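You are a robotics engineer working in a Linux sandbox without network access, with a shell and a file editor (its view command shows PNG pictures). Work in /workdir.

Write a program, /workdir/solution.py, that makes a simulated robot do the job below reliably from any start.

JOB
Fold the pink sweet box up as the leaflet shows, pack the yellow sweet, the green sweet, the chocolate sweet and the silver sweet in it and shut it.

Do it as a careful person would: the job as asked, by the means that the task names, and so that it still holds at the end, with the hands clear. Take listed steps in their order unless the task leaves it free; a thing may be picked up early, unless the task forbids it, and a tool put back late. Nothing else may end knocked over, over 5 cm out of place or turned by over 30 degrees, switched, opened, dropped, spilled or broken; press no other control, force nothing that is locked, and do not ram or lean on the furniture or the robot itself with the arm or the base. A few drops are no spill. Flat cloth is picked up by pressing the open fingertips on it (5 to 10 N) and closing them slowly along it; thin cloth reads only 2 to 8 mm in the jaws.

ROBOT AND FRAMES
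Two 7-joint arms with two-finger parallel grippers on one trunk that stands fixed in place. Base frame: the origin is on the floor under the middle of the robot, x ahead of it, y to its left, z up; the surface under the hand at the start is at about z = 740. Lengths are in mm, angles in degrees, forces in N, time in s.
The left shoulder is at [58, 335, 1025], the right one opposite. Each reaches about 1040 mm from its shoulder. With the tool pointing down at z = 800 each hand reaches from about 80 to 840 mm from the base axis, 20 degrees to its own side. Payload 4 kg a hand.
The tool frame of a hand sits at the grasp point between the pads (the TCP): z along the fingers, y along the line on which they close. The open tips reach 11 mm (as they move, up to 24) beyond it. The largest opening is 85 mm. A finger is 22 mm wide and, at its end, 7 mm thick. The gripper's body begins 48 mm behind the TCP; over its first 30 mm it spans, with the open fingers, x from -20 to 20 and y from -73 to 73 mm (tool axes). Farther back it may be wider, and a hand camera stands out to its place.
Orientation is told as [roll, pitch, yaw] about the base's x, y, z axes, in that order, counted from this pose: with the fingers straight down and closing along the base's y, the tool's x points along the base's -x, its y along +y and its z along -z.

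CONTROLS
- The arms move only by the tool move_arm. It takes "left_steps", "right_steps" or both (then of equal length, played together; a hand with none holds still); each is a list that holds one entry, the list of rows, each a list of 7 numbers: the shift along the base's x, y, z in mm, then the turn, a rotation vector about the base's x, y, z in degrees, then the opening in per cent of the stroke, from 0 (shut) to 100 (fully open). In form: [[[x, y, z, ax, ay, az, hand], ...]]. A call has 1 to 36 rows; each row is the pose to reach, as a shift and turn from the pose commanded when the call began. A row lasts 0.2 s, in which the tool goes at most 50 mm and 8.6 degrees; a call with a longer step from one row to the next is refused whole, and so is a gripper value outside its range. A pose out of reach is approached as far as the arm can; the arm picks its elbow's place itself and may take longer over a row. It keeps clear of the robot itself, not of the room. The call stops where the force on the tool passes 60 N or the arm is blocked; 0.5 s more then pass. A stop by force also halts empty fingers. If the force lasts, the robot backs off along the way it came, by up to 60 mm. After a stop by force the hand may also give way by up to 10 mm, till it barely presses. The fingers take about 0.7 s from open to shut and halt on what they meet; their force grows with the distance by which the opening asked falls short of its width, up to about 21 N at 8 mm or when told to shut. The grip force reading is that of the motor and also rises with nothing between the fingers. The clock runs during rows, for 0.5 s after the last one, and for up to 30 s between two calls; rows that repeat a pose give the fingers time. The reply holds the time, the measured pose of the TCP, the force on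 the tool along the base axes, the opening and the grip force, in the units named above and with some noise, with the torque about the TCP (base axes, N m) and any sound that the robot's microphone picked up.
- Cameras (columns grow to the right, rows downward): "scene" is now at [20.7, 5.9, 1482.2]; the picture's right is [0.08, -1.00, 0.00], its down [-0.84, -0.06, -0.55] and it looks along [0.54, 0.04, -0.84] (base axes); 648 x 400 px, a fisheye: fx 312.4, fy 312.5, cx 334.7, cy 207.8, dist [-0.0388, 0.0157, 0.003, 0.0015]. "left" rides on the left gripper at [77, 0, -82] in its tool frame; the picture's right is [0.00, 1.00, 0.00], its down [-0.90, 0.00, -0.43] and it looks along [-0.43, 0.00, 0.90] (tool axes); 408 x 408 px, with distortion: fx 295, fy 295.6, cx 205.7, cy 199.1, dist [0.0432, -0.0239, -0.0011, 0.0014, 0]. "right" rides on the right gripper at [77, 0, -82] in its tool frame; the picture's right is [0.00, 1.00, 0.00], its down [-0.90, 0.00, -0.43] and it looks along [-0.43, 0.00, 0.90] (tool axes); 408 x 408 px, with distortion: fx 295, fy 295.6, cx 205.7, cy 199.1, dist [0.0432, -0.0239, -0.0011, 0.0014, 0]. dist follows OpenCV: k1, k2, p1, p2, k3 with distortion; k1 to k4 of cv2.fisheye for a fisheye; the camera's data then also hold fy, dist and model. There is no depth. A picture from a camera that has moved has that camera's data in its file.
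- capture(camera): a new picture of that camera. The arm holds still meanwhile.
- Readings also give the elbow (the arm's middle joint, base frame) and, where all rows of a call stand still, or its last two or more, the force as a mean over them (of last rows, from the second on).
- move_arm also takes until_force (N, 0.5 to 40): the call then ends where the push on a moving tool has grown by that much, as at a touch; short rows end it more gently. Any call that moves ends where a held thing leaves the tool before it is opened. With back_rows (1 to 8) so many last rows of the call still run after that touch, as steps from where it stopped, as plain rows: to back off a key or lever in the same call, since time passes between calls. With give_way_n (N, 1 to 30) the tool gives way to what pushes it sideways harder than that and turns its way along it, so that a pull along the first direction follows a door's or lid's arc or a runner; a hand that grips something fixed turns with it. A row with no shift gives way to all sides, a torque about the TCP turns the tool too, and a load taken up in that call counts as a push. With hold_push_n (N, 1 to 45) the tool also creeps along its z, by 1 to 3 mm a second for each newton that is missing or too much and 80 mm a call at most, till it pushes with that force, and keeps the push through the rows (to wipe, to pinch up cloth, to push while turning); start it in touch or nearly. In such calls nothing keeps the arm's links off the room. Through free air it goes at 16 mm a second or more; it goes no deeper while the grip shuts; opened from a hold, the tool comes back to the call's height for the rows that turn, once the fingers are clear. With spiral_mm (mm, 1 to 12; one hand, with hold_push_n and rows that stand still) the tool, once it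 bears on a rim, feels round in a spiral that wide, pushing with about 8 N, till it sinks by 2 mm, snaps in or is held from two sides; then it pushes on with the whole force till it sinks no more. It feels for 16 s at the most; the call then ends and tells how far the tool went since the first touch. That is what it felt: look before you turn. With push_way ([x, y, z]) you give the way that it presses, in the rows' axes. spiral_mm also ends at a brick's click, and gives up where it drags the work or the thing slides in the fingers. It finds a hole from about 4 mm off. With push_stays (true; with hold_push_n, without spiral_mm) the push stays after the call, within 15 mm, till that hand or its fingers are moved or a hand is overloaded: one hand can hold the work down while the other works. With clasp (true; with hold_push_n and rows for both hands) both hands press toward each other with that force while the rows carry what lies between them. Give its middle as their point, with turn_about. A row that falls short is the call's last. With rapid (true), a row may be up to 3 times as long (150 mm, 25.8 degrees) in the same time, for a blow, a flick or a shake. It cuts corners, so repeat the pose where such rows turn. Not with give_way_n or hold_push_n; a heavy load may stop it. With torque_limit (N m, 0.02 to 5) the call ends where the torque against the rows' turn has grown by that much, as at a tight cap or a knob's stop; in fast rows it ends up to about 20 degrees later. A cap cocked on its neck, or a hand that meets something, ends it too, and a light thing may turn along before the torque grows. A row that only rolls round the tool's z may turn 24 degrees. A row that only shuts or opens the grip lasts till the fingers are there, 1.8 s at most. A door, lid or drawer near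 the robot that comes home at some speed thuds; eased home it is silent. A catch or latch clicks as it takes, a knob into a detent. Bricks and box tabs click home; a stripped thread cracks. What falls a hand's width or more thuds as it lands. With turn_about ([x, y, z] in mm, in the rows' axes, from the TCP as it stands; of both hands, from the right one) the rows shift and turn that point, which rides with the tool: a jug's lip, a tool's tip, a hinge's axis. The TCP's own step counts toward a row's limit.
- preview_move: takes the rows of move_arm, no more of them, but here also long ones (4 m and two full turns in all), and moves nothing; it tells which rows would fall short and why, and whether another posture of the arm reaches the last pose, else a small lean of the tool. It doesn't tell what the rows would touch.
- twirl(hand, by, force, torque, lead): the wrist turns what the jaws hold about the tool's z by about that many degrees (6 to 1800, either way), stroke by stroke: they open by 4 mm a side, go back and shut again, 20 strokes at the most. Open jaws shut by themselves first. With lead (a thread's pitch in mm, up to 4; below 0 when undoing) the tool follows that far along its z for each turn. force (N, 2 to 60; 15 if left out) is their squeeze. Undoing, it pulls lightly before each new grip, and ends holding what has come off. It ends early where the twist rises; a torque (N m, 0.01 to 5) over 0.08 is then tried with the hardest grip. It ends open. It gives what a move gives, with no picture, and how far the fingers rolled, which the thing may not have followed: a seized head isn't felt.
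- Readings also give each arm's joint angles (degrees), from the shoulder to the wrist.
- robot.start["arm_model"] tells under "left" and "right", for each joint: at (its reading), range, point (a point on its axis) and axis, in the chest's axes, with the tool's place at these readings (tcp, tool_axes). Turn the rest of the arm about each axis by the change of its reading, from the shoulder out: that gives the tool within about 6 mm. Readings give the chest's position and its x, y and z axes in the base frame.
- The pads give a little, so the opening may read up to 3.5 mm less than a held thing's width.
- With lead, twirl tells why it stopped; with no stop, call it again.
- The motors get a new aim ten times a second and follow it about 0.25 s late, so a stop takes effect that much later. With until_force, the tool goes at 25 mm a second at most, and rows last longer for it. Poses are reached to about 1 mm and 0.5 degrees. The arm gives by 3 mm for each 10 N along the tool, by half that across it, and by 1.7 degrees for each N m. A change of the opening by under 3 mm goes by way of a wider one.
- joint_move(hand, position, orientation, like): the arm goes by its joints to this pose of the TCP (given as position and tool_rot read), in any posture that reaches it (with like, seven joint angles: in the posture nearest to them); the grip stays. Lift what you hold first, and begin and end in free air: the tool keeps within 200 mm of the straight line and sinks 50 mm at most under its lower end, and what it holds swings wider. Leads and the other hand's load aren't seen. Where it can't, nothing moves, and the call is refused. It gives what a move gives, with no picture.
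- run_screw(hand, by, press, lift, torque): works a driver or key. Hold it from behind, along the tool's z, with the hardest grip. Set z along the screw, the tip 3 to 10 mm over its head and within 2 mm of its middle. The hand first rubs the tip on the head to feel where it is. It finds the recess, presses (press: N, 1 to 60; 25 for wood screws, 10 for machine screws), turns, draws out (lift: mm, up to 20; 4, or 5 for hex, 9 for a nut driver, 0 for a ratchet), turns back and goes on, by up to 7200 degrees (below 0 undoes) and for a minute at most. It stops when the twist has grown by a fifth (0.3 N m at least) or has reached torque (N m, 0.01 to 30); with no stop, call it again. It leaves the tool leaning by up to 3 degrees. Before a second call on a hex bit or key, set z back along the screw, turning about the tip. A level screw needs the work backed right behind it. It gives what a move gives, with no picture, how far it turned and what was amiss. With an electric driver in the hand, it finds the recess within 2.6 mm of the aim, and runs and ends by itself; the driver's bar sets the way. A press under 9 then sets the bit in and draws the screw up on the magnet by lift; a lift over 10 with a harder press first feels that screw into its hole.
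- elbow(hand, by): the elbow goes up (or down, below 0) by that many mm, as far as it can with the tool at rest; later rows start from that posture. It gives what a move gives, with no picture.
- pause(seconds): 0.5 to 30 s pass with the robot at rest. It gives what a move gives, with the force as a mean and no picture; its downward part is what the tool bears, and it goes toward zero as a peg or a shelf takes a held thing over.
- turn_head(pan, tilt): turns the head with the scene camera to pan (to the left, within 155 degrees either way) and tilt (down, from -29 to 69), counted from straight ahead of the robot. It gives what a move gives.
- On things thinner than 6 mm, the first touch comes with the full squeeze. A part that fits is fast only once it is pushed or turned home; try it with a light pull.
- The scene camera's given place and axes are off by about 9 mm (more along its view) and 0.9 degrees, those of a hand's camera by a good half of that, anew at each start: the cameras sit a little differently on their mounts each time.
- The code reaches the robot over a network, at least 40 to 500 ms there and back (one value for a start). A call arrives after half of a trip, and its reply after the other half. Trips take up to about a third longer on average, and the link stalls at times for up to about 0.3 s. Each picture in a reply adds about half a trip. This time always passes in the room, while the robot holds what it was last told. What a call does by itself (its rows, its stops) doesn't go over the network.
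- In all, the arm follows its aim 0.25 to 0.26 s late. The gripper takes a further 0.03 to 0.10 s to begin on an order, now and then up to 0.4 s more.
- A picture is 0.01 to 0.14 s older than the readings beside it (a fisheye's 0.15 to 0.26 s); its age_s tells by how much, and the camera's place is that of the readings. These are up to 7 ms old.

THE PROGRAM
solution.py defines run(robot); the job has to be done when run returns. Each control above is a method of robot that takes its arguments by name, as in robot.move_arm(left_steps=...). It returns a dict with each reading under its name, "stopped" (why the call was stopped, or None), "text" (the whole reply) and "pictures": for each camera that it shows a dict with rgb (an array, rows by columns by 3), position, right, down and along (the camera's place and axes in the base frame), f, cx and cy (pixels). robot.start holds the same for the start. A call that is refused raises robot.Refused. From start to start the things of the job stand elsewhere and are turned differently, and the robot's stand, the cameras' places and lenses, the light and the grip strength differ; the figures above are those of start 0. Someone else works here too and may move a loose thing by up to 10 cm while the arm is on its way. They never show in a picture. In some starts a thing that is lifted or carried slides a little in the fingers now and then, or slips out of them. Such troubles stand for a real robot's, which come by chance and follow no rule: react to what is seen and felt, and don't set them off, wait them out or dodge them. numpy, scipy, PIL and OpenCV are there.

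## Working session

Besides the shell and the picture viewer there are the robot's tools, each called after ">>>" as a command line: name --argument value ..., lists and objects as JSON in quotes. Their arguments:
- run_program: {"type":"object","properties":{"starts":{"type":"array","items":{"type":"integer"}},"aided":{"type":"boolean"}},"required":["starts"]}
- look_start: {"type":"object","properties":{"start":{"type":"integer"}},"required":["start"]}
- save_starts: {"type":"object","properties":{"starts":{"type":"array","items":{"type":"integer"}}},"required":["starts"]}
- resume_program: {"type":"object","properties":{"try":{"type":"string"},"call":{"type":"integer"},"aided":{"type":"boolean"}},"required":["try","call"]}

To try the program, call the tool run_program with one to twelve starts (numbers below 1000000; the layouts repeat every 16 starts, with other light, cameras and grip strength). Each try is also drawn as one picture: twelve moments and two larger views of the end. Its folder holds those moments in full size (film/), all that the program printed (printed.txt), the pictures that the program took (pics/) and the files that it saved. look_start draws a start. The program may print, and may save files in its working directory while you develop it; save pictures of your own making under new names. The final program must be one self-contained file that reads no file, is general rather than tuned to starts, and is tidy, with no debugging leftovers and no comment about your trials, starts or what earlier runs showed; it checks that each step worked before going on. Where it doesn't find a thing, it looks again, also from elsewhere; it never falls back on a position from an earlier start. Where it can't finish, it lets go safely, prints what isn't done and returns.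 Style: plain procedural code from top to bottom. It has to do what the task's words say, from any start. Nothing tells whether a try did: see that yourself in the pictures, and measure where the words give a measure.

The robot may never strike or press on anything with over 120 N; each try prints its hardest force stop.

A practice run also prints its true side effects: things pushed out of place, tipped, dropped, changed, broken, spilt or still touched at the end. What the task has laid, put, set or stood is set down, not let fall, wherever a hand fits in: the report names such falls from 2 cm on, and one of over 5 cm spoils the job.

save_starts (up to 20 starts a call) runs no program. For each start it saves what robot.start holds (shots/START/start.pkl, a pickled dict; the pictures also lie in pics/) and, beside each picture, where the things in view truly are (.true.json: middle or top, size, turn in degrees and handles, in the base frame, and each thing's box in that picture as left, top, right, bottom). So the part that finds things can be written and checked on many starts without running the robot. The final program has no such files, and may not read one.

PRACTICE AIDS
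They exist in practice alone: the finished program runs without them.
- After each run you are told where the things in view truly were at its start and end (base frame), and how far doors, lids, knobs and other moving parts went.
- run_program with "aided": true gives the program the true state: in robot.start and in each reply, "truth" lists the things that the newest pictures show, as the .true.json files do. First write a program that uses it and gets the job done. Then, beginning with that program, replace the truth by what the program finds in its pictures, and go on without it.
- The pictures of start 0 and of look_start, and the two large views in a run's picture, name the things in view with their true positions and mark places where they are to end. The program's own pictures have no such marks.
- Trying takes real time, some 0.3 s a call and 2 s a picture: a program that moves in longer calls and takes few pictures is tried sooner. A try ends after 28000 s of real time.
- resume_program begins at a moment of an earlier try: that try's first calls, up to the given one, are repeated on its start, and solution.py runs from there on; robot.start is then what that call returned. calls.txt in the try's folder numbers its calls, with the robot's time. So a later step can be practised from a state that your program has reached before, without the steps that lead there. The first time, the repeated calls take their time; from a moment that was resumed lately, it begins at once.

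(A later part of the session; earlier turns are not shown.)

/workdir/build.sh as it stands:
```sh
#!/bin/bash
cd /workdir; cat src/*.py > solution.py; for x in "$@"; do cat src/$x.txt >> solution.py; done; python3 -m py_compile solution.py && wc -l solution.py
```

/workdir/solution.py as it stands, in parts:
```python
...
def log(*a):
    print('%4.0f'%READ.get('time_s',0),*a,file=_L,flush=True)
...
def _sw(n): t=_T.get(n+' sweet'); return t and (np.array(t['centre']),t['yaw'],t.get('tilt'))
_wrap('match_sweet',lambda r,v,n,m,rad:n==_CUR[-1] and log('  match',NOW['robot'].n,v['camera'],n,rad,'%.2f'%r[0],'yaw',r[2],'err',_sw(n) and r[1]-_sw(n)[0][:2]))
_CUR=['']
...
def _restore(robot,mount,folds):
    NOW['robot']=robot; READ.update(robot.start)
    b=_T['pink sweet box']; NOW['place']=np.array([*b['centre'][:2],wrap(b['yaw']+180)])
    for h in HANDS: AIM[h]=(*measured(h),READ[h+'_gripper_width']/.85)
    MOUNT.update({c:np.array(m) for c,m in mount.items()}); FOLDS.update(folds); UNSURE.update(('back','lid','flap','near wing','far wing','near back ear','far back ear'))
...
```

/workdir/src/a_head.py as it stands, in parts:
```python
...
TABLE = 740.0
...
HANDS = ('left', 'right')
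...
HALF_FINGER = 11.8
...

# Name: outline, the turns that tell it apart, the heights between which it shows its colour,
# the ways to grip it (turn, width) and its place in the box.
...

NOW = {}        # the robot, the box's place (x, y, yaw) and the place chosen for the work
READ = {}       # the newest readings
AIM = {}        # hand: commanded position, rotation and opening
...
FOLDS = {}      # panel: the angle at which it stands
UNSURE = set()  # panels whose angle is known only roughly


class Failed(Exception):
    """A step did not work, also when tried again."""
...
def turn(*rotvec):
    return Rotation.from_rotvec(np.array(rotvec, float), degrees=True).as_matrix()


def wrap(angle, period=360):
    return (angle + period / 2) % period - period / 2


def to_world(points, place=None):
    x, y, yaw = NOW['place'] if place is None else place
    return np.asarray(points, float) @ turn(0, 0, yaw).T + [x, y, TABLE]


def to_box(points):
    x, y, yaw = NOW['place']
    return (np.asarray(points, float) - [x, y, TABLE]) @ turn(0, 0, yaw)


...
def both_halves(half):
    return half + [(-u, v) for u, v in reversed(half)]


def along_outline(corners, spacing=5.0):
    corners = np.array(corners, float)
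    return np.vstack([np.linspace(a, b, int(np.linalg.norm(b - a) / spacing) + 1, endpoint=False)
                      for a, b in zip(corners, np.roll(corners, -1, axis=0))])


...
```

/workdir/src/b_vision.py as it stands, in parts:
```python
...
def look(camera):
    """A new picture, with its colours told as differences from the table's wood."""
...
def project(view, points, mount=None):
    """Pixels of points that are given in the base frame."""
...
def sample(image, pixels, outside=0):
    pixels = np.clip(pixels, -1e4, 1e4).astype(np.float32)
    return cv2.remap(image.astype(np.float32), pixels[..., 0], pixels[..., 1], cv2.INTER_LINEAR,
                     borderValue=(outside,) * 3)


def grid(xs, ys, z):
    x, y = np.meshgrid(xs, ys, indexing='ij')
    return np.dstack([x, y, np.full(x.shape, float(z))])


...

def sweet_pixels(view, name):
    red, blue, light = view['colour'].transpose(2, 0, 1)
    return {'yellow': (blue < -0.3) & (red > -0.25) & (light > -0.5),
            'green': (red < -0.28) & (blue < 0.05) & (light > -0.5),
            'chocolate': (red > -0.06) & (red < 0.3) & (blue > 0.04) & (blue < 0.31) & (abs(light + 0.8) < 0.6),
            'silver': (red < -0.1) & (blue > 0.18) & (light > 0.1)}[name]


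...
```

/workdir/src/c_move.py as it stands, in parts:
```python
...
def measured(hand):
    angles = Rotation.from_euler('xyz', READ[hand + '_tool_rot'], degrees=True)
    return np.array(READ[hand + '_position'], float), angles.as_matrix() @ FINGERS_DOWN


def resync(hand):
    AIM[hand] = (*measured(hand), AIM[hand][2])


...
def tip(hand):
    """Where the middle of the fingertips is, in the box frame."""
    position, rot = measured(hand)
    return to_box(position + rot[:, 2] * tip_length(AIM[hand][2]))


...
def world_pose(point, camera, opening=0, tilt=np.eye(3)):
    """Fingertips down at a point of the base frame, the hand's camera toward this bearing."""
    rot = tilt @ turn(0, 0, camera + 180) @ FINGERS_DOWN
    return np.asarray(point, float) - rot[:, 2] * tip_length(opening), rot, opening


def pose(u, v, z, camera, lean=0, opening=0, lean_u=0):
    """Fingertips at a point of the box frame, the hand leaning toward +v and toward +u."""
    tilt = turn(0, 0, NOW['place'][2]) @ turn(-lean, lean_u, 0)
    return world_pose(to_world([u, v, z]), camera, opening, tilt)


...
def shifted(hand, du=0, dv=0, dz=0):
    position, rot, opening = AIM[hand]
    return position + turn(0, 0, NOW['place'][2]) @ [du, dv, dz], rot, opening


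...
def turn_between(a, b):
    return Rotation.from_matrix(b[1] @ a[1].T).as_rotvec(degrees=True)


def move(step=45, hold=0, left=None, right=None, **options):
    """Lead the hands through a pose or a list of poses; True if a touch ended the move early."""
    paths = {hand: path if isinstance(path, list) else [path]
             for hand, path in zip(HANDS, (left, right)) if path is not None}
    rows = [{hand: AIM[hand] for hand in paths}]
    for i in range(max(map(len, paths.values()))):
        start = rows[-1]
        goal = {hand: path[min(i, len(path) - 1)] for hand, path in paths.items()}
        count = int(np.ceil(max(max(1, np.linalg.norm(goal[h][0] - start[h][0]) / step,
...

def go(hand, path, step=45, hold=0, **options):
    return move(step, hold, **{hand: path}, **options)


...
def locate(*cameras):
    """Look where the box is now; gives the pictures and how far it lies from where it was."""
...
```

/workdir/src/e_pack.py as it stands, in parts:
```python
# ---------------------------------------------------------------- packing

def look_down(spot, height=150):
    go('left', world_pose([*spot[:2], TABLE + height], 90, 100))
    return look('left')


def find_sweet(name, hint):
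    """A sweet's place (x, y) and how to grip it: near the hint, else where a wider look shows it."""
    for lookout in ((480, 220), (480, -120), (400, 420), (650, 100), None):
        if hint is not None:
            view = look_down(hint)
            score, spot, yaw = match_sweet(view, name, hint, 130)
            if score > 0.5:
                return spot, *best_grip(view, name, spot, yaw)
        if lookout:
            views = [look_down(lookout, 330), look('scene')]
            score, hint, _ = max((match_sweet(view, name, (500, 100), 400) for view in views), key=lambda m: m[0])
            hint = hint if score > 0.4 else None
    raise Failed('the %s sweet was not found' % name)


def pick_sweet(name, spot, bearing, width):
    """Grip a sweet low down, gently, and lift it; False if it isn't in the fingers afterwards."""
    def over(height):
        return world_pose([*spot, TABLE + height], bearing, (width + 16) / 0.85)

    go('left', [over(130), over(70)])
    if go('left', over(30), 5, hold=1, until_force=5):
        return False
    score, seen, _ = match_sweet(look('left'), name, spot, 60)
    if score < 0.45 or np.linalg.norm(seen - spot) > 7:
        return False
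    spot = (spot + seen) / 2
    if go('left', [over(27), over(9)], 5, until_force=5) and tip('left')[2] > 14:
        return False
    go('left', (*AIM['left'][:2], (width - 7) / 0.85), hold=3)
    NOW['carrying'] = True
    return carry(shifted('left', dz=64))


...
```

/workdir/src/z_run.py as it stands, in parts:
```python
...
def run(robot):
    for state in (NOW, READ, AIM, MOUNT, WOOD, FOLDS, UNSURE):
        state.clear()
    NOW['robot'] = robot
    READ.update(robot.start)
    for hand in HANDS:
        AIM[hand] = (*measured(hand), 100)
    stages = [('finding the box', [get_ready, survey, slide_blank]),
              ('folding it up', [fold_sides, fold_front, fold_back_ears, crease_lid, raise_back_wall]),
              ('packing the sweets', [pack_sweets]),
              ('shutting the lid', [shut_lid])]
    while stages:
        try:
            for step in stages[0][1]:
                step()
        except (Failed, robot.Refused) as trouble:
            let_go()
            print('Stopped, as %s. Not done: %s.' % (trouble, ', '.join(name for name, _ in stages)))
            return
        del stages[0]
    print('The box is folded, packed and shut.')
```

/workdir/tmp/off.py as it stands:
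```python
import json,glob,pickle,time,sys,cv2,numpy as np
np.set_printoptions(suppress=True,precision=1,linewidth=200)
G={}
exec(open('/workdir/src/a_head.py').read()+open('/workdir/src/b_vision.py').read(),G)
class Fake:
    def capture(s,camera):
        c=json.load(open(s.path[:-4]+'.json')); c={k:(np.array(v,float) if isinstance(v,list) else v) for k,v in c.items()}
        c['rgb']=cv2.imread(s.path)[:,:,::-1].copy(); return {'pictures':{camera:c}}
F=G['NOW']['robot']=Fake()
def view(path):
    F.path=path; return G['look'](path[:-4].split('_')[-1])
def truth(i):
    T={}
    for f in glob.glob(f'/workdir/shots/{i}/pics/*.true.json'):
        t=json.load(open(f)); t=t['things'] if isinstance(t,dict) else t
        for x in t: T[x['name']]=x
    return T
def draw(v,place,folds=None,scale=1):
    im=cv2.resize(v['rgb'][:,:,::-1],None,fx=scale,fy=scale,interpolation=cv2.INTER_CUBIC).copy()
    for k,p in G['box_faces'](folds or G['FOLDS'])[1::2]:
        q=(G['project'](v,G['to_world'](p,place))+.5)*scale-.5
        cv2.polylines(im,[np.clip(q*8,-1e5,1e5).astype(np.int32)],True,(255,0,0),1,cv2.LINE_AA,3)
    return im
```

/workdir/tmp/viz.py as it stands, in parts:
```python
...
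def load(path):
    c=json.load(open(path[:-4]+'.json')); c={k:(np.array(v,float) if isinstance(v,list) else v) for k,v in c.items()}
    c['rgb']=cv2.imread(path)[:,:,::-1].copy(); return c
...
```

View /workdir/tmp/a.png

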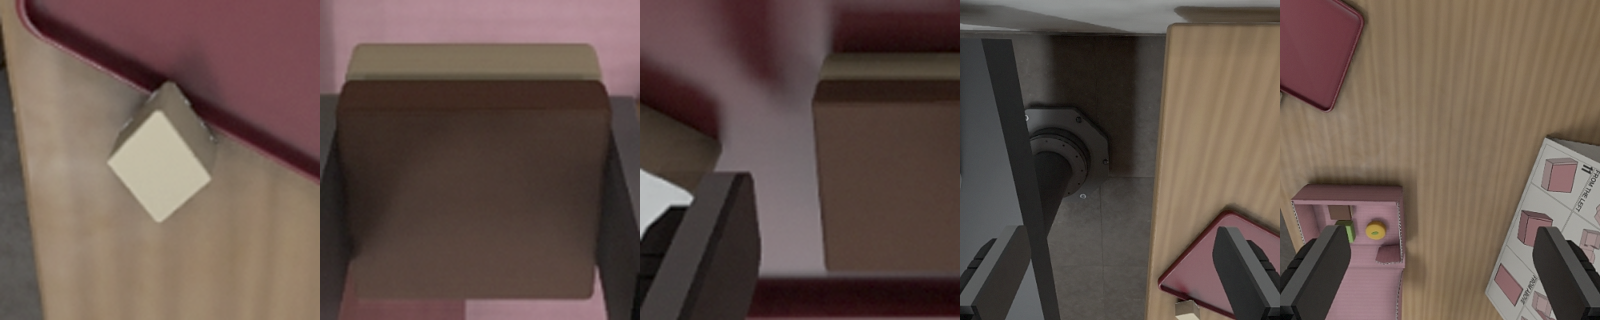

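```bash
cd /workdir && python3 - <<'E'
p='src/a_head.py'; s=open(p).read()
a=s.index("# Name: outline"); b=s.index("NOW = {}")
s=s[:a]+'''# A shape: outline, the turns that tell it apart, the heights between which it shows its colour
# and the ways to grip it (turn, width).
SWEETS = {
    'yellow': ([21 * np.array([np.cos(a), np.sin(a)]) for a in np.arange(24) * np.pi / 12], [0], (12, 15),
               [(a, 42) for a in range(0, 180, 15)]),
    'green': ([(-23, 17), (23, 17), (23, -17), (-23, -17)], range(0, 180, 3), (16, 22), [(0, 34), (90, 46)]),
    'chocolate': ([(-20, 20), (20, 20), (20, -20), (-20, -20)], range(0, 90, 3), (18, 22), [(0, 40), (90, 40)]),
    'silver': ([(-22.8, 15.4), (10.3, 15.4), (22.8, -15.4), (-10.3, -15.4)], range(0, 180, 3), (21, 21),
               [(0, 31), (-68, 31)])}
ON_EDGE = ([(-20, 9), (20, 9), (20, -9), (-20, -9)], range(0, 180, 6), (33, 38), [(0, 18), (90, 44)])
SLOTS = {'yellow': (33, -31), 'green': (-33, -30), 'chocolate': (-33, 27), 'silver': (33, 26)}

'''+s[b:]
s=s.replace("UNSURE = set()  # panels whose angle is known only roughly\n","UNSURE = set()  # panels whose angle is known only roughly\nPACKED = []     # the sweets that lie in their slots\n")
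open(p,'w').write(s)

p='src/b_vision.py'; s=open(p).read()
a=s.index("def sweet_pixels")
s=s[:a]+'''def sweet_pixels(view, colour):
    red, blue, light = view['colour'].transpose(2, 0, 1)
    return {'yellow': (blue < -0.3) & (red > -0.25) & (light > -0.5),
            'green': (red < -0.28) & (blue < 0.05) & (light > -0.5),
            'chocolate': (red > -0.06) & (red < 0.3) & (blue > 0.04) & (blue < 0.31) & (abs(light + 0.8) < 0.6),
            'silver': (red < -0.1) & (blue > 0.18) & (light > 0.1),
            'cream': (red < -0.05) & (red > -0.28) & (blue > -0.1) & (blue < 0.2) & (light > 0.3),
            'grey': (red < -0.14) & (blue > 0.22) & (light > -1.5)}[colour]


def match_shape(view, pixels, shape, middle, radius, taken):
    """How well (0 to 1), where (x, y) and at which turn these pixels show a shape near middle."""
    outline, yaws, (low, high), _ = shape
    cell = max(1, radius / 130)
    steps = np.arange(-radius, radius, cell)
    ground = grid(middle[0] + steps, middle[1] + steps, TABLE + high)
    seen = project(view, ground)
    image, clutter = sample(pixels, seen), sample(pixels | sweet_pixels(view, 'grey'), seen)
    free = np.all([np.linalg.norm(ground[..., :2] - spot[:2], axis=2) > 24 for spot in taken], axis=0)
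    to_camera = view['position'] - [*middle[:2], TABLE + low]
    half = int(48 / cell)
    best = (0.0, np.array(middle[:2]), 0)
    for yaw in yaws:
        top = np.array(outline) @ turn(0, 0, yaw)[:2, :2].T
        corners = np.vstack([top, top + (high - low) * to_camera[:2] / to_camera[2]])[:, ::-1] / cell + half
        inside = np.zeros((2 * half + 1,) * 2, np.uint8)
        cv2.fillConvexPoly(inside, cv2.convexHull((corners * 8).round().astype(np.int32)), 1, shift=3)
        around = (cv2.distanceTransform(1 - inside, cv2.DIST_L2, 5) < 9 / cell) & (inside == 0)
        score = free * (cv2.filter2D(image, -1, inside / inside.sum()) - cv2.filter2D(clutter, -1, around / around.sum()))
        peak = np.unravel_index(score.argmax(), score.shape)
        if score[peak] > best[0]:
            best = (float(score[peak]), ground[peak][:2], yaw)
    return best


def match_sweet(view, name, middle, radius):
    """Score, place, turn and shape of a sweet: the right way up, else upside down or on its edge."""
    taken = [to_world([*SLOTS[other], 0]) for other in PACKED if other != name]
    own = sweet_pixels(view, name)
    under = sweet_pixels(view, 'cream') if name in ('chocolate', 'silver') else own
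    best = (*match_shape(view, own, SWEETS[name], middle, radius, taken), SWEETS[name])
    if best[0] < 0.7:
        for pixels, shape in ((under, SWEETS[name]), (own | under, ON_EDGE)):
            score, spot, yaw = match_shape(view, pixels, shape, middle, radius, taken)
            if score - 0.1 > best[0]:
                best = (score - 0.1, spot, yaw, shape)
    return best


def best_grip(view, name, spot, yaw, shape, failed):
    """The hand's bearing and the sweet's width for a grip with room for the fingers that has not failed yet."""
    walls = along_outline(both_halves([(84, -66), (84, 62)]), 3)
    things = [NOW['place'][:2] + walls @ turn(0, 0, NOW['place'][2])[:2, :2].T]
    for other in SWEETS.keys() - {name}:
        score, place, turned, (outline, *_) = match_sweet(view, other, spot, 130)
        if score > 0.45 and np.linalg.norm(place - spot) > 15:
            things.append(place + along_outline(outline, 3) @ turn(0, 0, turned)[:2, :2].T)
    things = np.vstack(things) - spot

    def merit(grip):
        bearing, width = grip
        x, y = abs(things @ turn(0, 0, bearing)[:2, :2]).T
        room = np.maximum(x - HALF_FINGER, y - width / 2 - 15).min()
        failures = sum(abs(wrap(bearing - other, 180)) < 25 for other in failed)
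        return min(room, 4) - abs(bearing - 80) / 90 - width / 8 - 2 * failures ** 2

    return max(((45 + wrap(yaw + a - 45, 180), width) for a, width in shape[3]), key=merit)


'''
open(p,'w').write(s)

open('src/e_pack.py','w').write('''# ---------------------------------------------------------------- packing

def look_down(spot, height=150, bearing=90):
    go('left', world_pose([*spot[:2], TABLE + height], bearing, 100))
    return look('left')


def find_sweet(name, hint):
    """A close picture of a sweet and its place, turn and shape: near the hint, else after a wider look."""
    for lookout in (((480, 220), 330, 90), ((480, -120), 330, 90), ((480, 220), 330, -80), None):
        if hint is not None:
            view = look_down(hint)
            score, *found = match_sweet(view, name, hint, 130)
            if score > 0.45:
                return view, *found
        if lookout:
            score, hint, *_ = match_sweet(look_down(*lookout), name, (500, 100), 400)
            hint = hint if score > 0.4 else None
    raise Failed('the %s sweet was not found' % name)


def pick_sweet(name, spot, bearing, width, spare):
    """Grip a sweet low down, gently, and lift it; False if it isn't in the fingers afterwards."""
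    def over(height):
        return world_pose([*spot, TABLE + height], bearing, (width + spare) / 0.85)

    go('left', [over(130), over(70)])
    if go('left', over(30), 5, hold=1, until_force=5):
        return False
    score, seen, *_ = match_sweet(look('left'), name, spot, 60)
    if score < 0.35 or np.linalg.norm(seen - spot) > spare - 9:
        return False
    spot = (spot + seen) / 2
    if go('left', [over(27), over(9)], 5, until_force=5):
        if tip('left')[2] > 15:
            return False
        go('left', shifted('left', dz=4), 5)
    go('left', (*AIM['left'][:2], (width - 7) / 0.85), hold=3)
    NOW['carrying'] = True
    return carry(shifted('left', dz=64))


def carry(path):
    """Move the left hand with its sweet; False if the sweet is not or no longer in the fingers."""
    try:
        go('left', path, 30)
    except Failed:
        if 'left the tool' not in READ['text']:
            raise
        NOW['carrying'] = False
    if READ['left_gripper_width'] < AIM['left'][2] * 0.85 + 1.5:
        NOW['carrying'] = False
    return NOW['carrying']


def set_down():
    """Lower the sweet till it rests on something, let go and rise; False if it slipped out before."""
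    go('left', shifted('left', dz=-tip('left')[2]), 5, until_force=3)
    held = 'left the tool' not in READ['text']
    NOW['carrying'] = False
    go('left', (*AIM['left'][:2], min(100, READ['left_gripper_width'] / 0.85 + 15)), hold=2)
    go('left', shifted('left', dz=100), 25)
    return held


def in_box(view, name):
    score, spot, *_ = match_sweet(view, name, NOW['place'], 130)
    u, v, _ = to_box([*spot, TABLE])
    return score > 0.4 and abs(u) < 72 and abs(v + 2) < 54


def pack_sweet(name):
    """Bring a sweet to its slot; one that slips out on the way is picked up again wherever it lies."""
    hint, failed = None, []
    for attempt in range(8):
        view, spot, yaw, shape = find_sweet(name, hint)
        bearing, width = best_grip(view, name, spot, yaw, shape, failed)
        if not pick_sweet(name, spot, bearing, width, 16 + 4 * (attempt // 2)):
            failed.append(bearing)
        elif carry(pose(*SLOTS[name], 72, 90, 0, AIM['left'][2])):
            locate('left')
            if carry([pose(*SLOTS[name], z, 90, 0, AIM['left'][2]) for z in (72, 22)]) and set_down():
                if in_box(look_down(NOW['place']), name):
                    PACKED.append(name)
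                    return
        hint = to_world(tip('left'))
        go('left', shifted('left', dz=max(5, 120 - tip('left')[2])), 25)


def pack_sweets():
    for name in SWEETS:
        pack_sweet(name)
    view = look_down(NOW['place'])
    missing = [name for name in SWEETS if not in_box(view, name)]
    if missing:
        raise Failed('the %s sweet could not be packed' % ' and the '.join(missing))


''')
p='src/z_run.py'; s=open(p).read()
s=s.replace("FOLDS, UNSURE):","FOLDS, UNSURE, PACKED):")
open(p,'w').write(s)

p='src/c_move.py'; s=open(p).read()
a=s.index("def move(step=45"); b=s.index("def go(hand, path")
s=s[:a]+'''def rows_between(start, goal, step):
    """Poses for each hand that lead from start to goal in steps that a row can take."""
    count = int(np.ceil(max(max(1, np.linalg.norm(goal[h][0] - start[h][0]) / step,
                                np.linalg.norm(turn_between(start[h], goal[h])) / 8) for h in goal)))
    return [{h: (start[h][0] + (goal[h][0] - start[h][0]) * share,
                 turn(*turn_between(start[h], goal[h]) * share) @ start[h][1], goal[h][2]) for h in goal}
            for share in np.arange(1, count + 1) / count]


def move(step=45, hold=0, left=None, right=None, **options):
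    """Lead the hands through a pose or a list of poses; True if a touch ended the move early."""
    paths = {hand: path if isinstance(path, list) else [path]
             for hand, path in zip(HANDS, (left, right)) if path is not None}
    rows = [AIM]
    for i in range(max(map(len, paths.values()))):
        rows += rows_between(rows[-1], {hand: path[min(i, len(path) - 1)] for hand, path in paths.items()}, step)
    rows = rows[1:] + rows[-1:] * hold
    for _ in range(12):
        far = any(np.linalg.norm(turn_between(AIM[h], row[h])) > 165 for row in rows[:36] for h in paths)
        batch = rows[:20 if far else 36]
        steps = {h + '_steps': [[[float(x) for x in (*(row[h][0] - AIM[h][0]),
                                                     *turn_between(AIM[h], row[h]), row[h][2])]
                                 for row in batch]] for h in paths}
        READ.update(NOW['robot'].move_arm(**steps, **options))
        AIM.update(batch[-1])
        done = len(batch)
        for hand in paths:
            if hand + ' hand out of reach' in READ['text']:
                if np.linalg.norm(measured(hand)[0] - AIM[hand][0]) > 3:
                    resync(hand)
        if READ['stopped']:
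            for hand in paths:
                resync(hand)
            if 'left the tool' in READ['text'] and not NOW.get('carrying'):
                done = int(READ['text'].split('stopped in row ')[1].split()[0])
            elif 'until_force' in options:
                return True
            else:
                raise Failed('a move was stopped (%s)' % READ['stopped'])
        if done >= len(rows):
            return False
        rows = rows_between(AIM, rows[done], 45) + rows[done + 1:]
    raise Failed('a move did not get to its end')


'''+s[b:]
open(p,'w').write(s)
E
cat > tmp/t6.py <<'E'
from off import *
import re
for run in sys.argv[1:]:
  R=f'/workdir/runs/{run}/'
  L=open(R+'log.txt').read()
  m=re.search(r"survey .*(\{'left.*\})",L); G['MOUNT'].update({c:np.array(x) for c,x in eval(m.group(1)).items()})
  fs=sorted(glob.glob(R+'pics/*left.png'))
  view(fs[0])
  for f in fs:
    c=json.load(open(f[:-4]+'.json'))
    if c['position'][2]<1150: continue
    v=view(f); out=[]
    for n in G['SWEETS']:
        own=G['sweet_pixels'](v,n); cr=G['sweet_pixels'](v,'cream')
        r=[G['match_shape'](v,p,s,(500,100),400,[]) for p,s in ((own,G['SWEETS'][n]),(cr if n[0] in 'cs' else own,G['SWEETS'][n]),(own|cr if n[0] in 'cs' else own,G['ON_EDGE']))]
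        out.append(n[0]+':'+' '.join('%.2f@%d,%d'%(x[0],*x[1]) for x in (r if n[0] in 'cs' else r[::2])))
    print(f[-12:-9],' | '.join(out))
E
cd tmp; time python3 t6.py 064_start0 064_start2
```

```text
238 y:0.77@496,189 0.52@493,198 | g:0.75@432,223 0.58@435,232 | c:0.83@460,127 0.07@370,87 0.60@453,124 | s:0.93@395,161 0.12@361,81 0.66@398,167
258 y:0.76@521,-176 0.58@521,-143 | g:0.75@432,223 0.59@435,232 | c:0.87@460,127 0.06@370,84 0.61@453,124 | s:0.91@395,161 0.10@361,81 0.65@398,167
278 y:0.75@521,-176 0.56@518,-149 | g:0.76@456,-176 0.56@460,-158 | c:0.86@460,127 0.06@364,81 0.60@453,140 | s:0.91@395,161 0.10@361,84 0.68@398,167
308 y:0.76@521,-176 0.58@518,-149 | g:0.74@456,-176 0.57@453,-158 | c:0.59@420,-75 0.07@370,87 0.74@460,-112 | s:0.91@395,161 0.11@361,84 0.65@398,167
323 y:0.75@521,-176 0.57@521,-143 | g:0.73@456,-176 0.59@453,-158 | c:0.59@420,-75 0.47@376,93 0.78@460,-109 | s:0.56@820,-96 0.72@386,96 0.63@392,100
328 y:0.73@524,-176 0.53@518,-170 | g:0.75@460,-179 0.58@466,-173 | c:0.88@460,-121 0.05@447,-195 0.64@469,-118 | s:0.34@776,-275 0.07@460,-195 0.39@767,-269
333 y:0.72@521,-170 0.61@509,-130 | g:0.35@453,-155 0.59@456,-136 | c:0.48@416,-90 0.38@380,93 0.56@573,-32 | s:0.45@610,496 0.62@386,96 0.56@386,112
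338 y:0.73@524,-176 0.57@527,-158 | g:0.85@460,-179 0.60@469,-152 | c:0.73@460,-127 0.32@383,90 0.62@472,-106 | s:0.56@847,10 0.50@386,90 0.61@823,-29
232 y:0.73@386,238 0.52@392,238 | g:0.76@376,164 0.56@386,170 | c:0.88@460,229 0.51@296,63 0.62@460,223 | s:0.89@447,155 0.65@312,133 0.62@447,158
252 y:0.73@484,-164 0.57@481,-133 | g:0.77@376,164 0.56@386,170 | c:0.89@460,229 0.55@296,60 0.64@469,229 | s:0.91@447,155 0.62@312,133 0.63@450,161
272 y:0.74@484,-164 0.57@481,-133 | g:0.78@420,-161 0.54@420,-143 | c:0.89@460,229 0.55@296,60 0.64@469,229 | s:0.90@447,155 0.63@312,133 0.63@450,158
292 y:0.74@484,-164 0.54@478,-143 | g:0.74@420,-164 0.56@416,-146 | c:0.55@423,-124 0.55@296,60 0.76@423,-103 | s:0.89@447,155 0.62@312,130 0.63@450,158
real	1m35.041s
user	1m32.357s
sys	0m0.374s
```

```bash
cd /workdir && cat > tmp/t7.py <<'E'
from off import *
ims=[]
for f in sys.argv[1:]:
    R,n=f.split(':'); R=f'/workdir/runs/{R}/pics/'
    G['WOOD'].clear(); view(sorted(glob.glob(R+'*left.png'))[0])
    v=view(R+n+'_left.png'); im=v['rgb'][:,:,::-1].copy(); m=(im*0.5).astype(np.uint8)
    for c,col in (('grey',(120,120,120)),('chocolate',(0,0,255)),('cream',(0,255,255)),('silver',(255,255,255)),('green',(0,255,0)),('yellow',(0,160,255))): m[G['sweet_pixels'](v,c)]=col
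    ims.append(np.vstack([im,m]))
cv2.imwrite('/workdir/tmp/a.png',np.hstack(ims))
E
cd tmp; python3 t7.py 064_start2:292 064_start0:323 064_start0:333 064_start0:321
```

```text
(no output)
```

View /workdir/tmp/a.png

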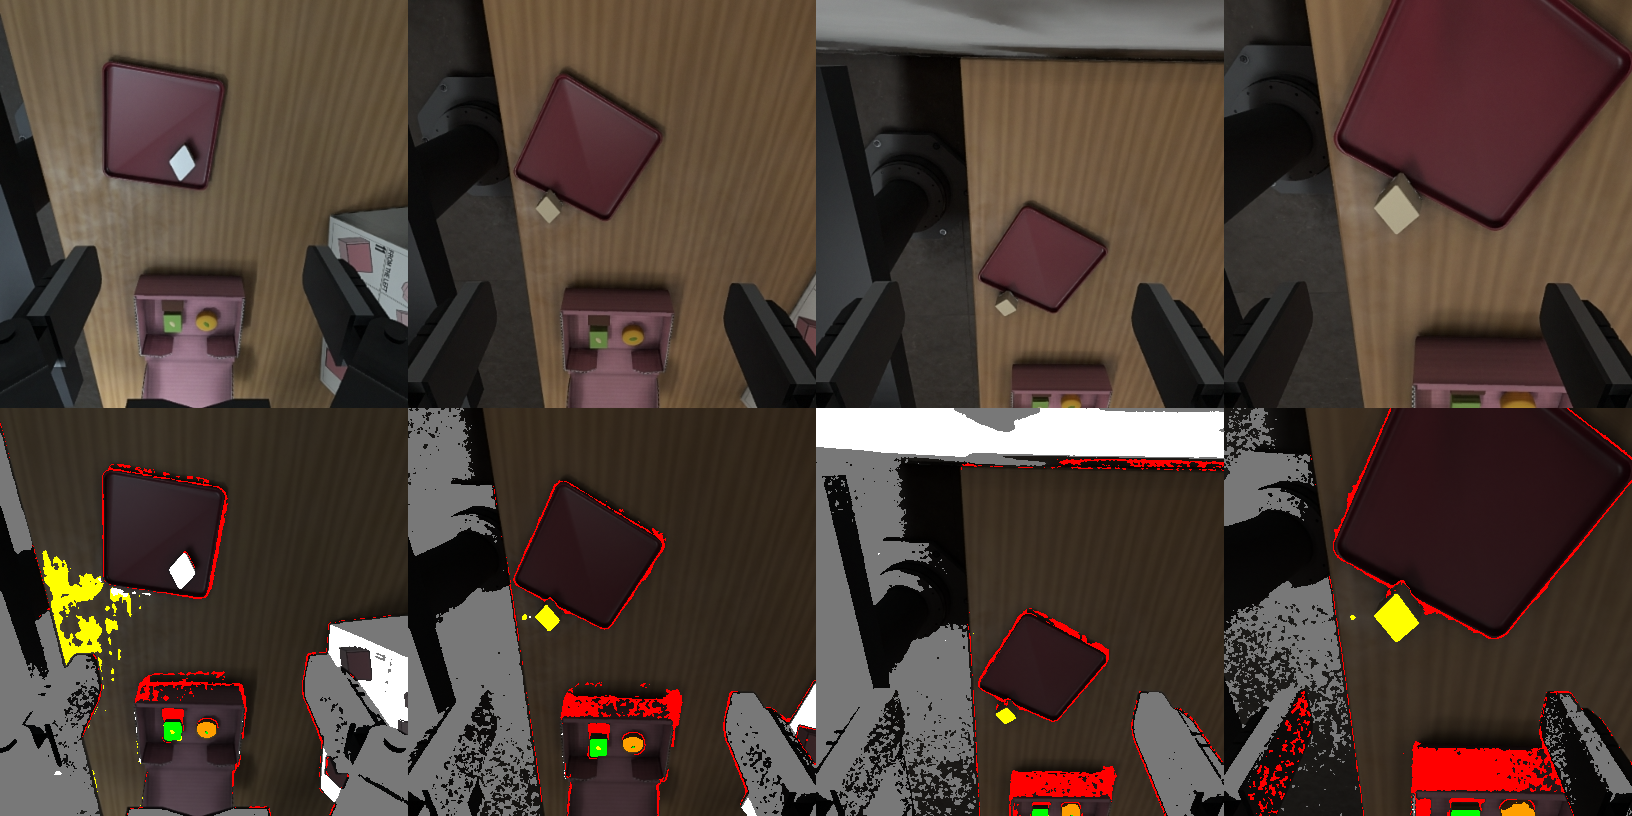

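```bash
cd /workdir && cat > tmp/t8.py <<'E'
from off import *
import re
np.set_printoptions(precision=2)
for i in range(16):
    T=truth(i); G['WOOD'].clear(); G['MOUNT'].clear()
    v=view(f'/workdir/shots/{i}/pics/000_left.png'); t=T['chocolate sweet']
    p=G['project'](v,np.array(t['centre'])+[0,0,9]).astype(int)
    if 5<p[0]<400 and 5<p[1]<400: print(i,np.median(v['colour'][p[1]-4:p[1]+5,p[0]-4:p[0]+5].reshape(-1,3),axis=0),end=' ')
print()
for R,n,pts in (('064_start0','321',[(260,370)]),('064_start0','323',[(210,300),(189,325)]),('064_start2','292',[(190,285),(173,308),(80,200),(70,180)]),('064_start0','306',[(165,135),(200,90),(100,150)])):
    R=f'/workdir/runs/{R}/pics/'; G['WOOD'].clear(); view(sorted(glob.glob(R+'*left.png'))[0]); v=view(R+n+'_left.png')
    print(n,[np.median(v['colour'][y-2:y+3,x-2:x+3].reshape(-1,3),axis=0) for x,y in pts])
E
cd tmp; python3 t8.py
```

```text
0 [ 0.1   0.17 -0.53] 1 [ 0.1   0.17 -0.56] 2 [ 0.09  0.17 -0.45] 3 [ 0.1   0.17 -0.41] 4 [ 0.1   0.18 -0.42] 6 [ 0.1   0.17 -0.5 ] 7 [ 0.1   0.16 -0.4 ] 8 [ 0.11  0.15 -0.71] 9 [ 0.09  0.18 -0.48] 10 [ 0.1   0.16 -0.52] 12 [ 0.1   0.17 -0.66] 13 [ 0.1   0.17 -0.58] 15 [ 0.09  0.16 -0.5 ] 
321 [array([ 0.23,  0.28, -0.68], dtype=float32)]
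323 [array([ 0.22,  0.32, -0.75], dtype=float32), array([-0.  ,  0.02, -0.68], dtype=float32)]
292 [array([ 0.21,  0.31, -0.64], dtype=float32), array([ 0.12,  0.16, -0.47], dtype=float32), array([-0.05,  0.09,  0.34], dtype=float32), array([-0.07,  0.14,  0.35], dtype=float32)]
306 [array([ 0.11,  0.13, -0.58], dtype=float32), array([ 0.12,  0.38, -0.05], dtype=float32), array([ 0.12,  0.36, -0.64], dtype=float32)]
```

```bash
cd /workdir && python3 - <<'E'
p='src/b_vision.py'; s=open(p).read()
a=s.index("            'chocolate': (red > -0.06)"); b=s.index("def match_shape")
s=s[:a]+'''            'chocolate': (red > -0.06) & (blue > 0.04) & (blue < 0.31) & (red + blue < 0.42) & (abs(light + 0.8) < 0.6),
            'silver': (red < -0.1) & (blue > 0.18) & (light > 0.1),
            'cream': (red + blue / 2 < -0.045) & (red > -0.28) & (abs(blue - 0.05) < 0.17) & (light > 0.2),
            'grey': (red < -0.14) & (blue > 0.22) & (light > -0.5)}[colour]


'''+s[b:]
s=s.replace('''    image, clutter = sample(pixels, seen), sample(pixels | sweet_pixels(view, 'grey'), seen)
    free = np.all([np.linalg.norm(ground[..., :2] - spot[:2], axis=2) > 24 for spot in taken], axis=0)
''','''    image = sample(pixels, seen)
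    free = cv2.blur(sample(sweet_pixels(view, 'grey'), seen), (int(150 / cell),) * 2) < 0.2
    for spot in taken:
        free &= np.linalg.norm(ground[..., :2] - spot[:2], axis=2) > 24
''')
s=s.replace("score = free * (cv2.filter2D(image, -1, inside / inside.sum()) - cv2.filter2D(clutter, -1, around / around.sum()))","score = free * cv2.filter2D(image, -1, inside / inside.sum() - around / around.sum())")
s=s.replace("cv2.blur(sample(sweet_pixels(view, 'grey'), seen), (int(150 / cell),) * 2) < 0.2","cv2.blur(sample(sweet_pixels(view, 'grey'), seen), (int(150 / cell),) * 2, borderType=cv2.BORDER_CONSTANT) < 0.15")
open(p,'w').write(s)
E
cd tmp; OMP_NUM_THREADS=1 python3 t6.py 064_start0 | tail -5 & OMP_NUM_THREADS=1 python3 t6.py 064_start2 | tail -2;  wait; nproc
```

```text
272 y:0.74@484,-164 0.57@481,-133 | g:0.78@420,-161 0.54@420,-143 | c:0.87@460,229 0.09@416,-167 0.62@469,229 | s:0.93@447,155 0.11@420,-170 0.65@450,158
292 y:0.74@484,-164 0.54@478,-143 | g:0.74@420,-164 0.56@416,-146 | c:0.54@423,-124 0.10@416,-167 0.78@423,-103 | s:0.91@447,155 0.13@420,-173 0.65@450,158
308 y:0.76@521,-176 0.58@518,-149 | g:0.74@456,-176 0.57@453,-158 | c:0.49@460,-136 0.06@456,-192 0.73@586,-50 | s:0.93@395,161 0.09@460,-189 0.67@398,167
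323 y:0.75@521,-176 0.57@521,-143 | g:0.73@456,-176 0.59@453,-158 | c:0.48@460,-133 0.48@383,93 0.72@583,-44 | s:0.28@823,-50 0.74@386,96 0.62@392,100
328 y:0.73@524,-176 0.53@518,-170 | g:0.75@460,-179 0.58@466,-173 | c:0.86@460,-121 0.05@447,-195 0.64@469,-118 | s:0.38@776,-278 0.07@460,-195 0.43@767,-269
333 y:0.72@521,-170 0.61@509,-130 | g:0.35@453,-155 0.59@456,-136 | c:0.45@583,-50 0.41@380,93 0.70@576,-32 | s:0.48@327,496 0.64@386,96 0.64@327,493
338 y:0.73@524,-176 0.57@527,-158 | g:0.85@460,-179 0.60@466,-152 | c:0.70@460,-127 0.34@383,90 0.62@469,-106 | s:0.49@844,16 0.53@386,90 0.58@401,93
2
```

```bash
cd /workdir && python3 - <<'E'
p='src/b_vision.py'; s=open(p).read()
s=s.replace("(int(150 / cell),) * 2, borderType=cv2.BORDER_CONSTANT) < 0.15","(int(150 / cell),) * 2) < (0.1 if radius > 200 else 0.3)")
s=s.replace("(own | under, ON_EDGE)","(np.maximum(0.5 * own, under), ON_EDGE)")
open(p,'w').write(s)
p='src/e_pack.py'; s=open(p).read()
s=s.replace("if score > 0.45:\n                return view","if score > 0.5:\n                return view")
s=s.replace("        hint = to_world(tip('left'))\n","        hint = to_world(tip('left')) if attempt % 3 < 2 else None\n")
open(p,'w').write(s)
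p='src/debug.txt'; s=open(p).read()
s=s.replace("'yaw',r[2],'err'","'yaw',r[2],'EDGE'*(r[3] is ON_EDGE),'err'")
open(p,'w').write(s)
E
grep -n "raise_back\|survey" runs/064_start0/log.txt | cut -c1-260; head -222 runs/064_start0/calls.txt | tail -14
cat > src/x2.txt <<'E'
def _exp(robot):
    _restore(robot,MM,_TUB); look('scene'); look('left'); look('right')
    locate('right'); pack_sweets()
_run=_exp
E
echo "MM=$(grep -o "{'left.*}" runs/064_start0/log.txt | head -1)" >> src/x2.txt; ./build.sh debug x2
```

```text
1:  46 survey [ 600.4 -113.7   -8.6] err [ 0.4  0.3 -0.6] home [ 490. -150.    0.] {'left': [1.4, -7.5, 11.2, -0.2, 0.2, -0.3], 'right': [2.4, -1.8, 10.1, -0.2, 0.3, -0.0], 'scene': [14.4, -13.2, 31.7, -0.9, 0.5, 0.0]}
47: 406 == raise_back_wall call 211 j7 {'left': 133.1, 'right': 136.6} bw=24 fw=89 iw=93 lbe=82 llw=94 ls=89 lf=52 rbe=82 rs=89 wt=86
209 406.0 s joint_move
210 406.0 s capture
211 406.2 s capture
212 409.8 s move_arm
213 409.9 s capture
214 410.0 s capture
215 411.7 s move_arm
216 411.8 s capture
217 414.0 s move_arm
218 416.4 s move_arm
219 416.5 s capture
220 418.1 s move_arm
221 419.7 s move_arm
222 420.9 s move_arm
1192 solution.py
```

>>> resume_program --try "064_start0" --call 211 --aided true

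```text
start 0: the program ran to its end; ended at 409 s after 6 calls; force stops 0; side effects: none; picture: runs/065_start0/film.png
truly, at the start (base frame, mm): pink sweet box middle [600.0, -114.0, 741.0], turned 172.0 degrees; yellow sweet middle [496.0, 189.0, 753.0], turned 150.0 degrees; pink sweet box inside top [600.0, -116.0, 743.0], turned 172.0 degrees; green sweet middle [431.0, 226.0, 753.0], turned 150.0 degrees; chocolate sweet middle [459.0, 125.0, 753.0], turned 150.0 degrees; silver sweet middle [395.0, 162.0, 752.0], turned 150.0 degrees; sweets tray middle [445.0, 175.0, 746.0], turned 150.0 degrees; pink sweet box right side middle [484.0, -97.0, 741.0], turned to 0.0 degrees (shut 90.0, open 0.0); pink sweet box right back ear middle [470.0, -197.0, 741.0], turned to 0.0 degrees (shut 90.0, open 0.0); pink sweet box right front ear middle [500.0, 5.0, 741.0], turned to -0.0 degrees (shut 90.0, open 0.0); pink sweet box back wall middle [585.0, -215.0, 741.0], turned to -0.0 degrees (shut 90.0, open 0.0); pink sweet box right lid wing middle [465.0, -299.0, 741.0], turned to 0.0 degrees (shut 90.0, open 0.0); pink sweet box front wall middle [615.0, -13.0, 741.0], turned to -0.0 degrees (shut 90.0, open 0.0); pink sweet box wall top middle [620.0, 16.0, 741.0], turned to -0.0 degrees (shut 90.0, open 0.0); pink sweet box lid middle [571.0, -311.0, 741.0], turned to 0.0 degrees (shut 90.0, open 0.0); pink sweet box inner wall middle [624.0, 44.0, 741.0], turned to -0.0 degrees (shut 90.0, open 0.0)
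truly, at the end (base frame, mm): pink sweet box middle [491.0, -143.0, 741.0], turned 179.0 degrees; yellow sweet middle [496.0, 189.0, 753.0], turned 150.0 degrees; pink sweet box inside top [491.0, -145.0, 743.0], turned 179.0 degrees; green sweet middle [431.0, 226.0, 753.0], turned 150.0 degrees; chocolate sweet middle [459.0, 125.0, 753.0], turned 150.0 degrees; silver sweet middle [395.0, 162.0, 752.0], turned 150.0 degrees; pink sweet box inner wall middle [493.0, -51.0, 799.0], turned to 53.3 degrees (shut 90.0, open 0.0); pink sweet box left front ear middle [568.0, -65.0, 776.0], turned to 76.5 degrees (shut 90.0, open 0.0); pink sweet box left side middle [593.0, -146.0, 765.0], turned to 67.1 degrees (shut 90.0, open 0.0); pink sweet box front wall middle [493.0, -49.0, 760.0], turned to 44.7 degrees (shut 90.0, open 0.0); pink sweet box left back ear middle [570.0, -236.0, 774.0], turned to 51.8 degrees (shut 90.0, open 0.0); pink sweet box right side middle [390.0, -141.0, 765.0], turned to 67.3 degrees (shut 90.0, open 0.0); pink sweet box back wall middle [489.0, -244.0, 751.0], turned to 21.0 degrees (shut 90.0, open 0.0); pink sweet box right back ear middle [410.0, -230.0, 774.0], turned to 57.8 degrees (shut 90.0, open 0.0); pink sweet box left lid wing middle [573.0, -333.0, 804.0], turned to 93.6 degrees (shut 90.0, open 0.0); pink sweet box lid flap middle [485.0, -421.0, 817.0], turned to 0.1 degrees (shut 90.0, open 0.0)
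truly, parts that move: pink sweet box right side turns from 90 (shut) to 0 (open) degrees: 0 at the start, 0 to 161.4 on the way, 67.3 at the end; pink sweet box right back ear turns from 90 (shut) to 0 (open) degrees: 0 at the start, -78.8 to 113.1 on the way, 57.8 at the end; pink sweet box right front ear turns from 90 (shut) to 0 (open) degrees: -0 at the start, -78.8 to 150.3 on the way, 78.2 at the end; pink sweet box back wall turns from 90 (shut) to 0 (open) degrees: -0 at the start, -0.2 to 64.2 on the way, 21 at the end; pink sweet box right lid wing turns from 90 (shut) to 0 (open) degrees: 0 at the start, 0 to 172 on the way, 89.9 at the end; pink sweet box front wall turns from 90 (shut) to 0 (open) degrees: -0 at the start, -0 to 89.2 on the way, 44.7 at the end; pink sweet box wall top turns from 90 (shut) to 0 (open) degrees: -0 at the start, -0 to 132.5 on the way, 45 at the end; pink sweet box lid turns from 90 (shut) to 0 (open) degrees: 0 at the start, -0.9 to 11.7 on the way, -0.5 at the end
FAILED the box is not to be seen as it should be
```

```bash
cd /workdir
cat > src/x3.txt <<'E'
_rng=np.random.default_rng(); _N={}
_pk=pick_sweet
def pick_sweet(name,*a):
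    r=_pk(name,*a)
    if r and _N.setdefault(name,0)<3:
        _N[name]+=1; NOW['carrying']=False
        t=tip('left'); f=_rng.choice([0,0.4,1]) if t[1]>100 else 1
        p=t+f*(np.r_[SLOTS[name],72]+np.r_[_rng.uniform(-15,15,2),0]-t)
        ang=_rng.uniform(25,50) if f<1 else _rng.uniform(0,30)
        go('left',pose(*p[:2],85,90,0,AIM['left'][2]),30)
        go('left',pose(*p[:2],85,90,ang,AIM['left'][2]),30)
        go('left',(*AIM['left'][:2],100),hold=4); look('scene'); look('left')
        log('  DROP',name,f,'%.0f'%ang,to_box(_sw(name)[0]),_sw(name)[1:]); return False
    return r
_ps2=pack_sweet
def pack_sweet(n):
    try: return _ps2(n)
    except Failed as e: log('  gave up',n,e)
E
./build.sh debug x3
```

```text
1205 solution.py
```

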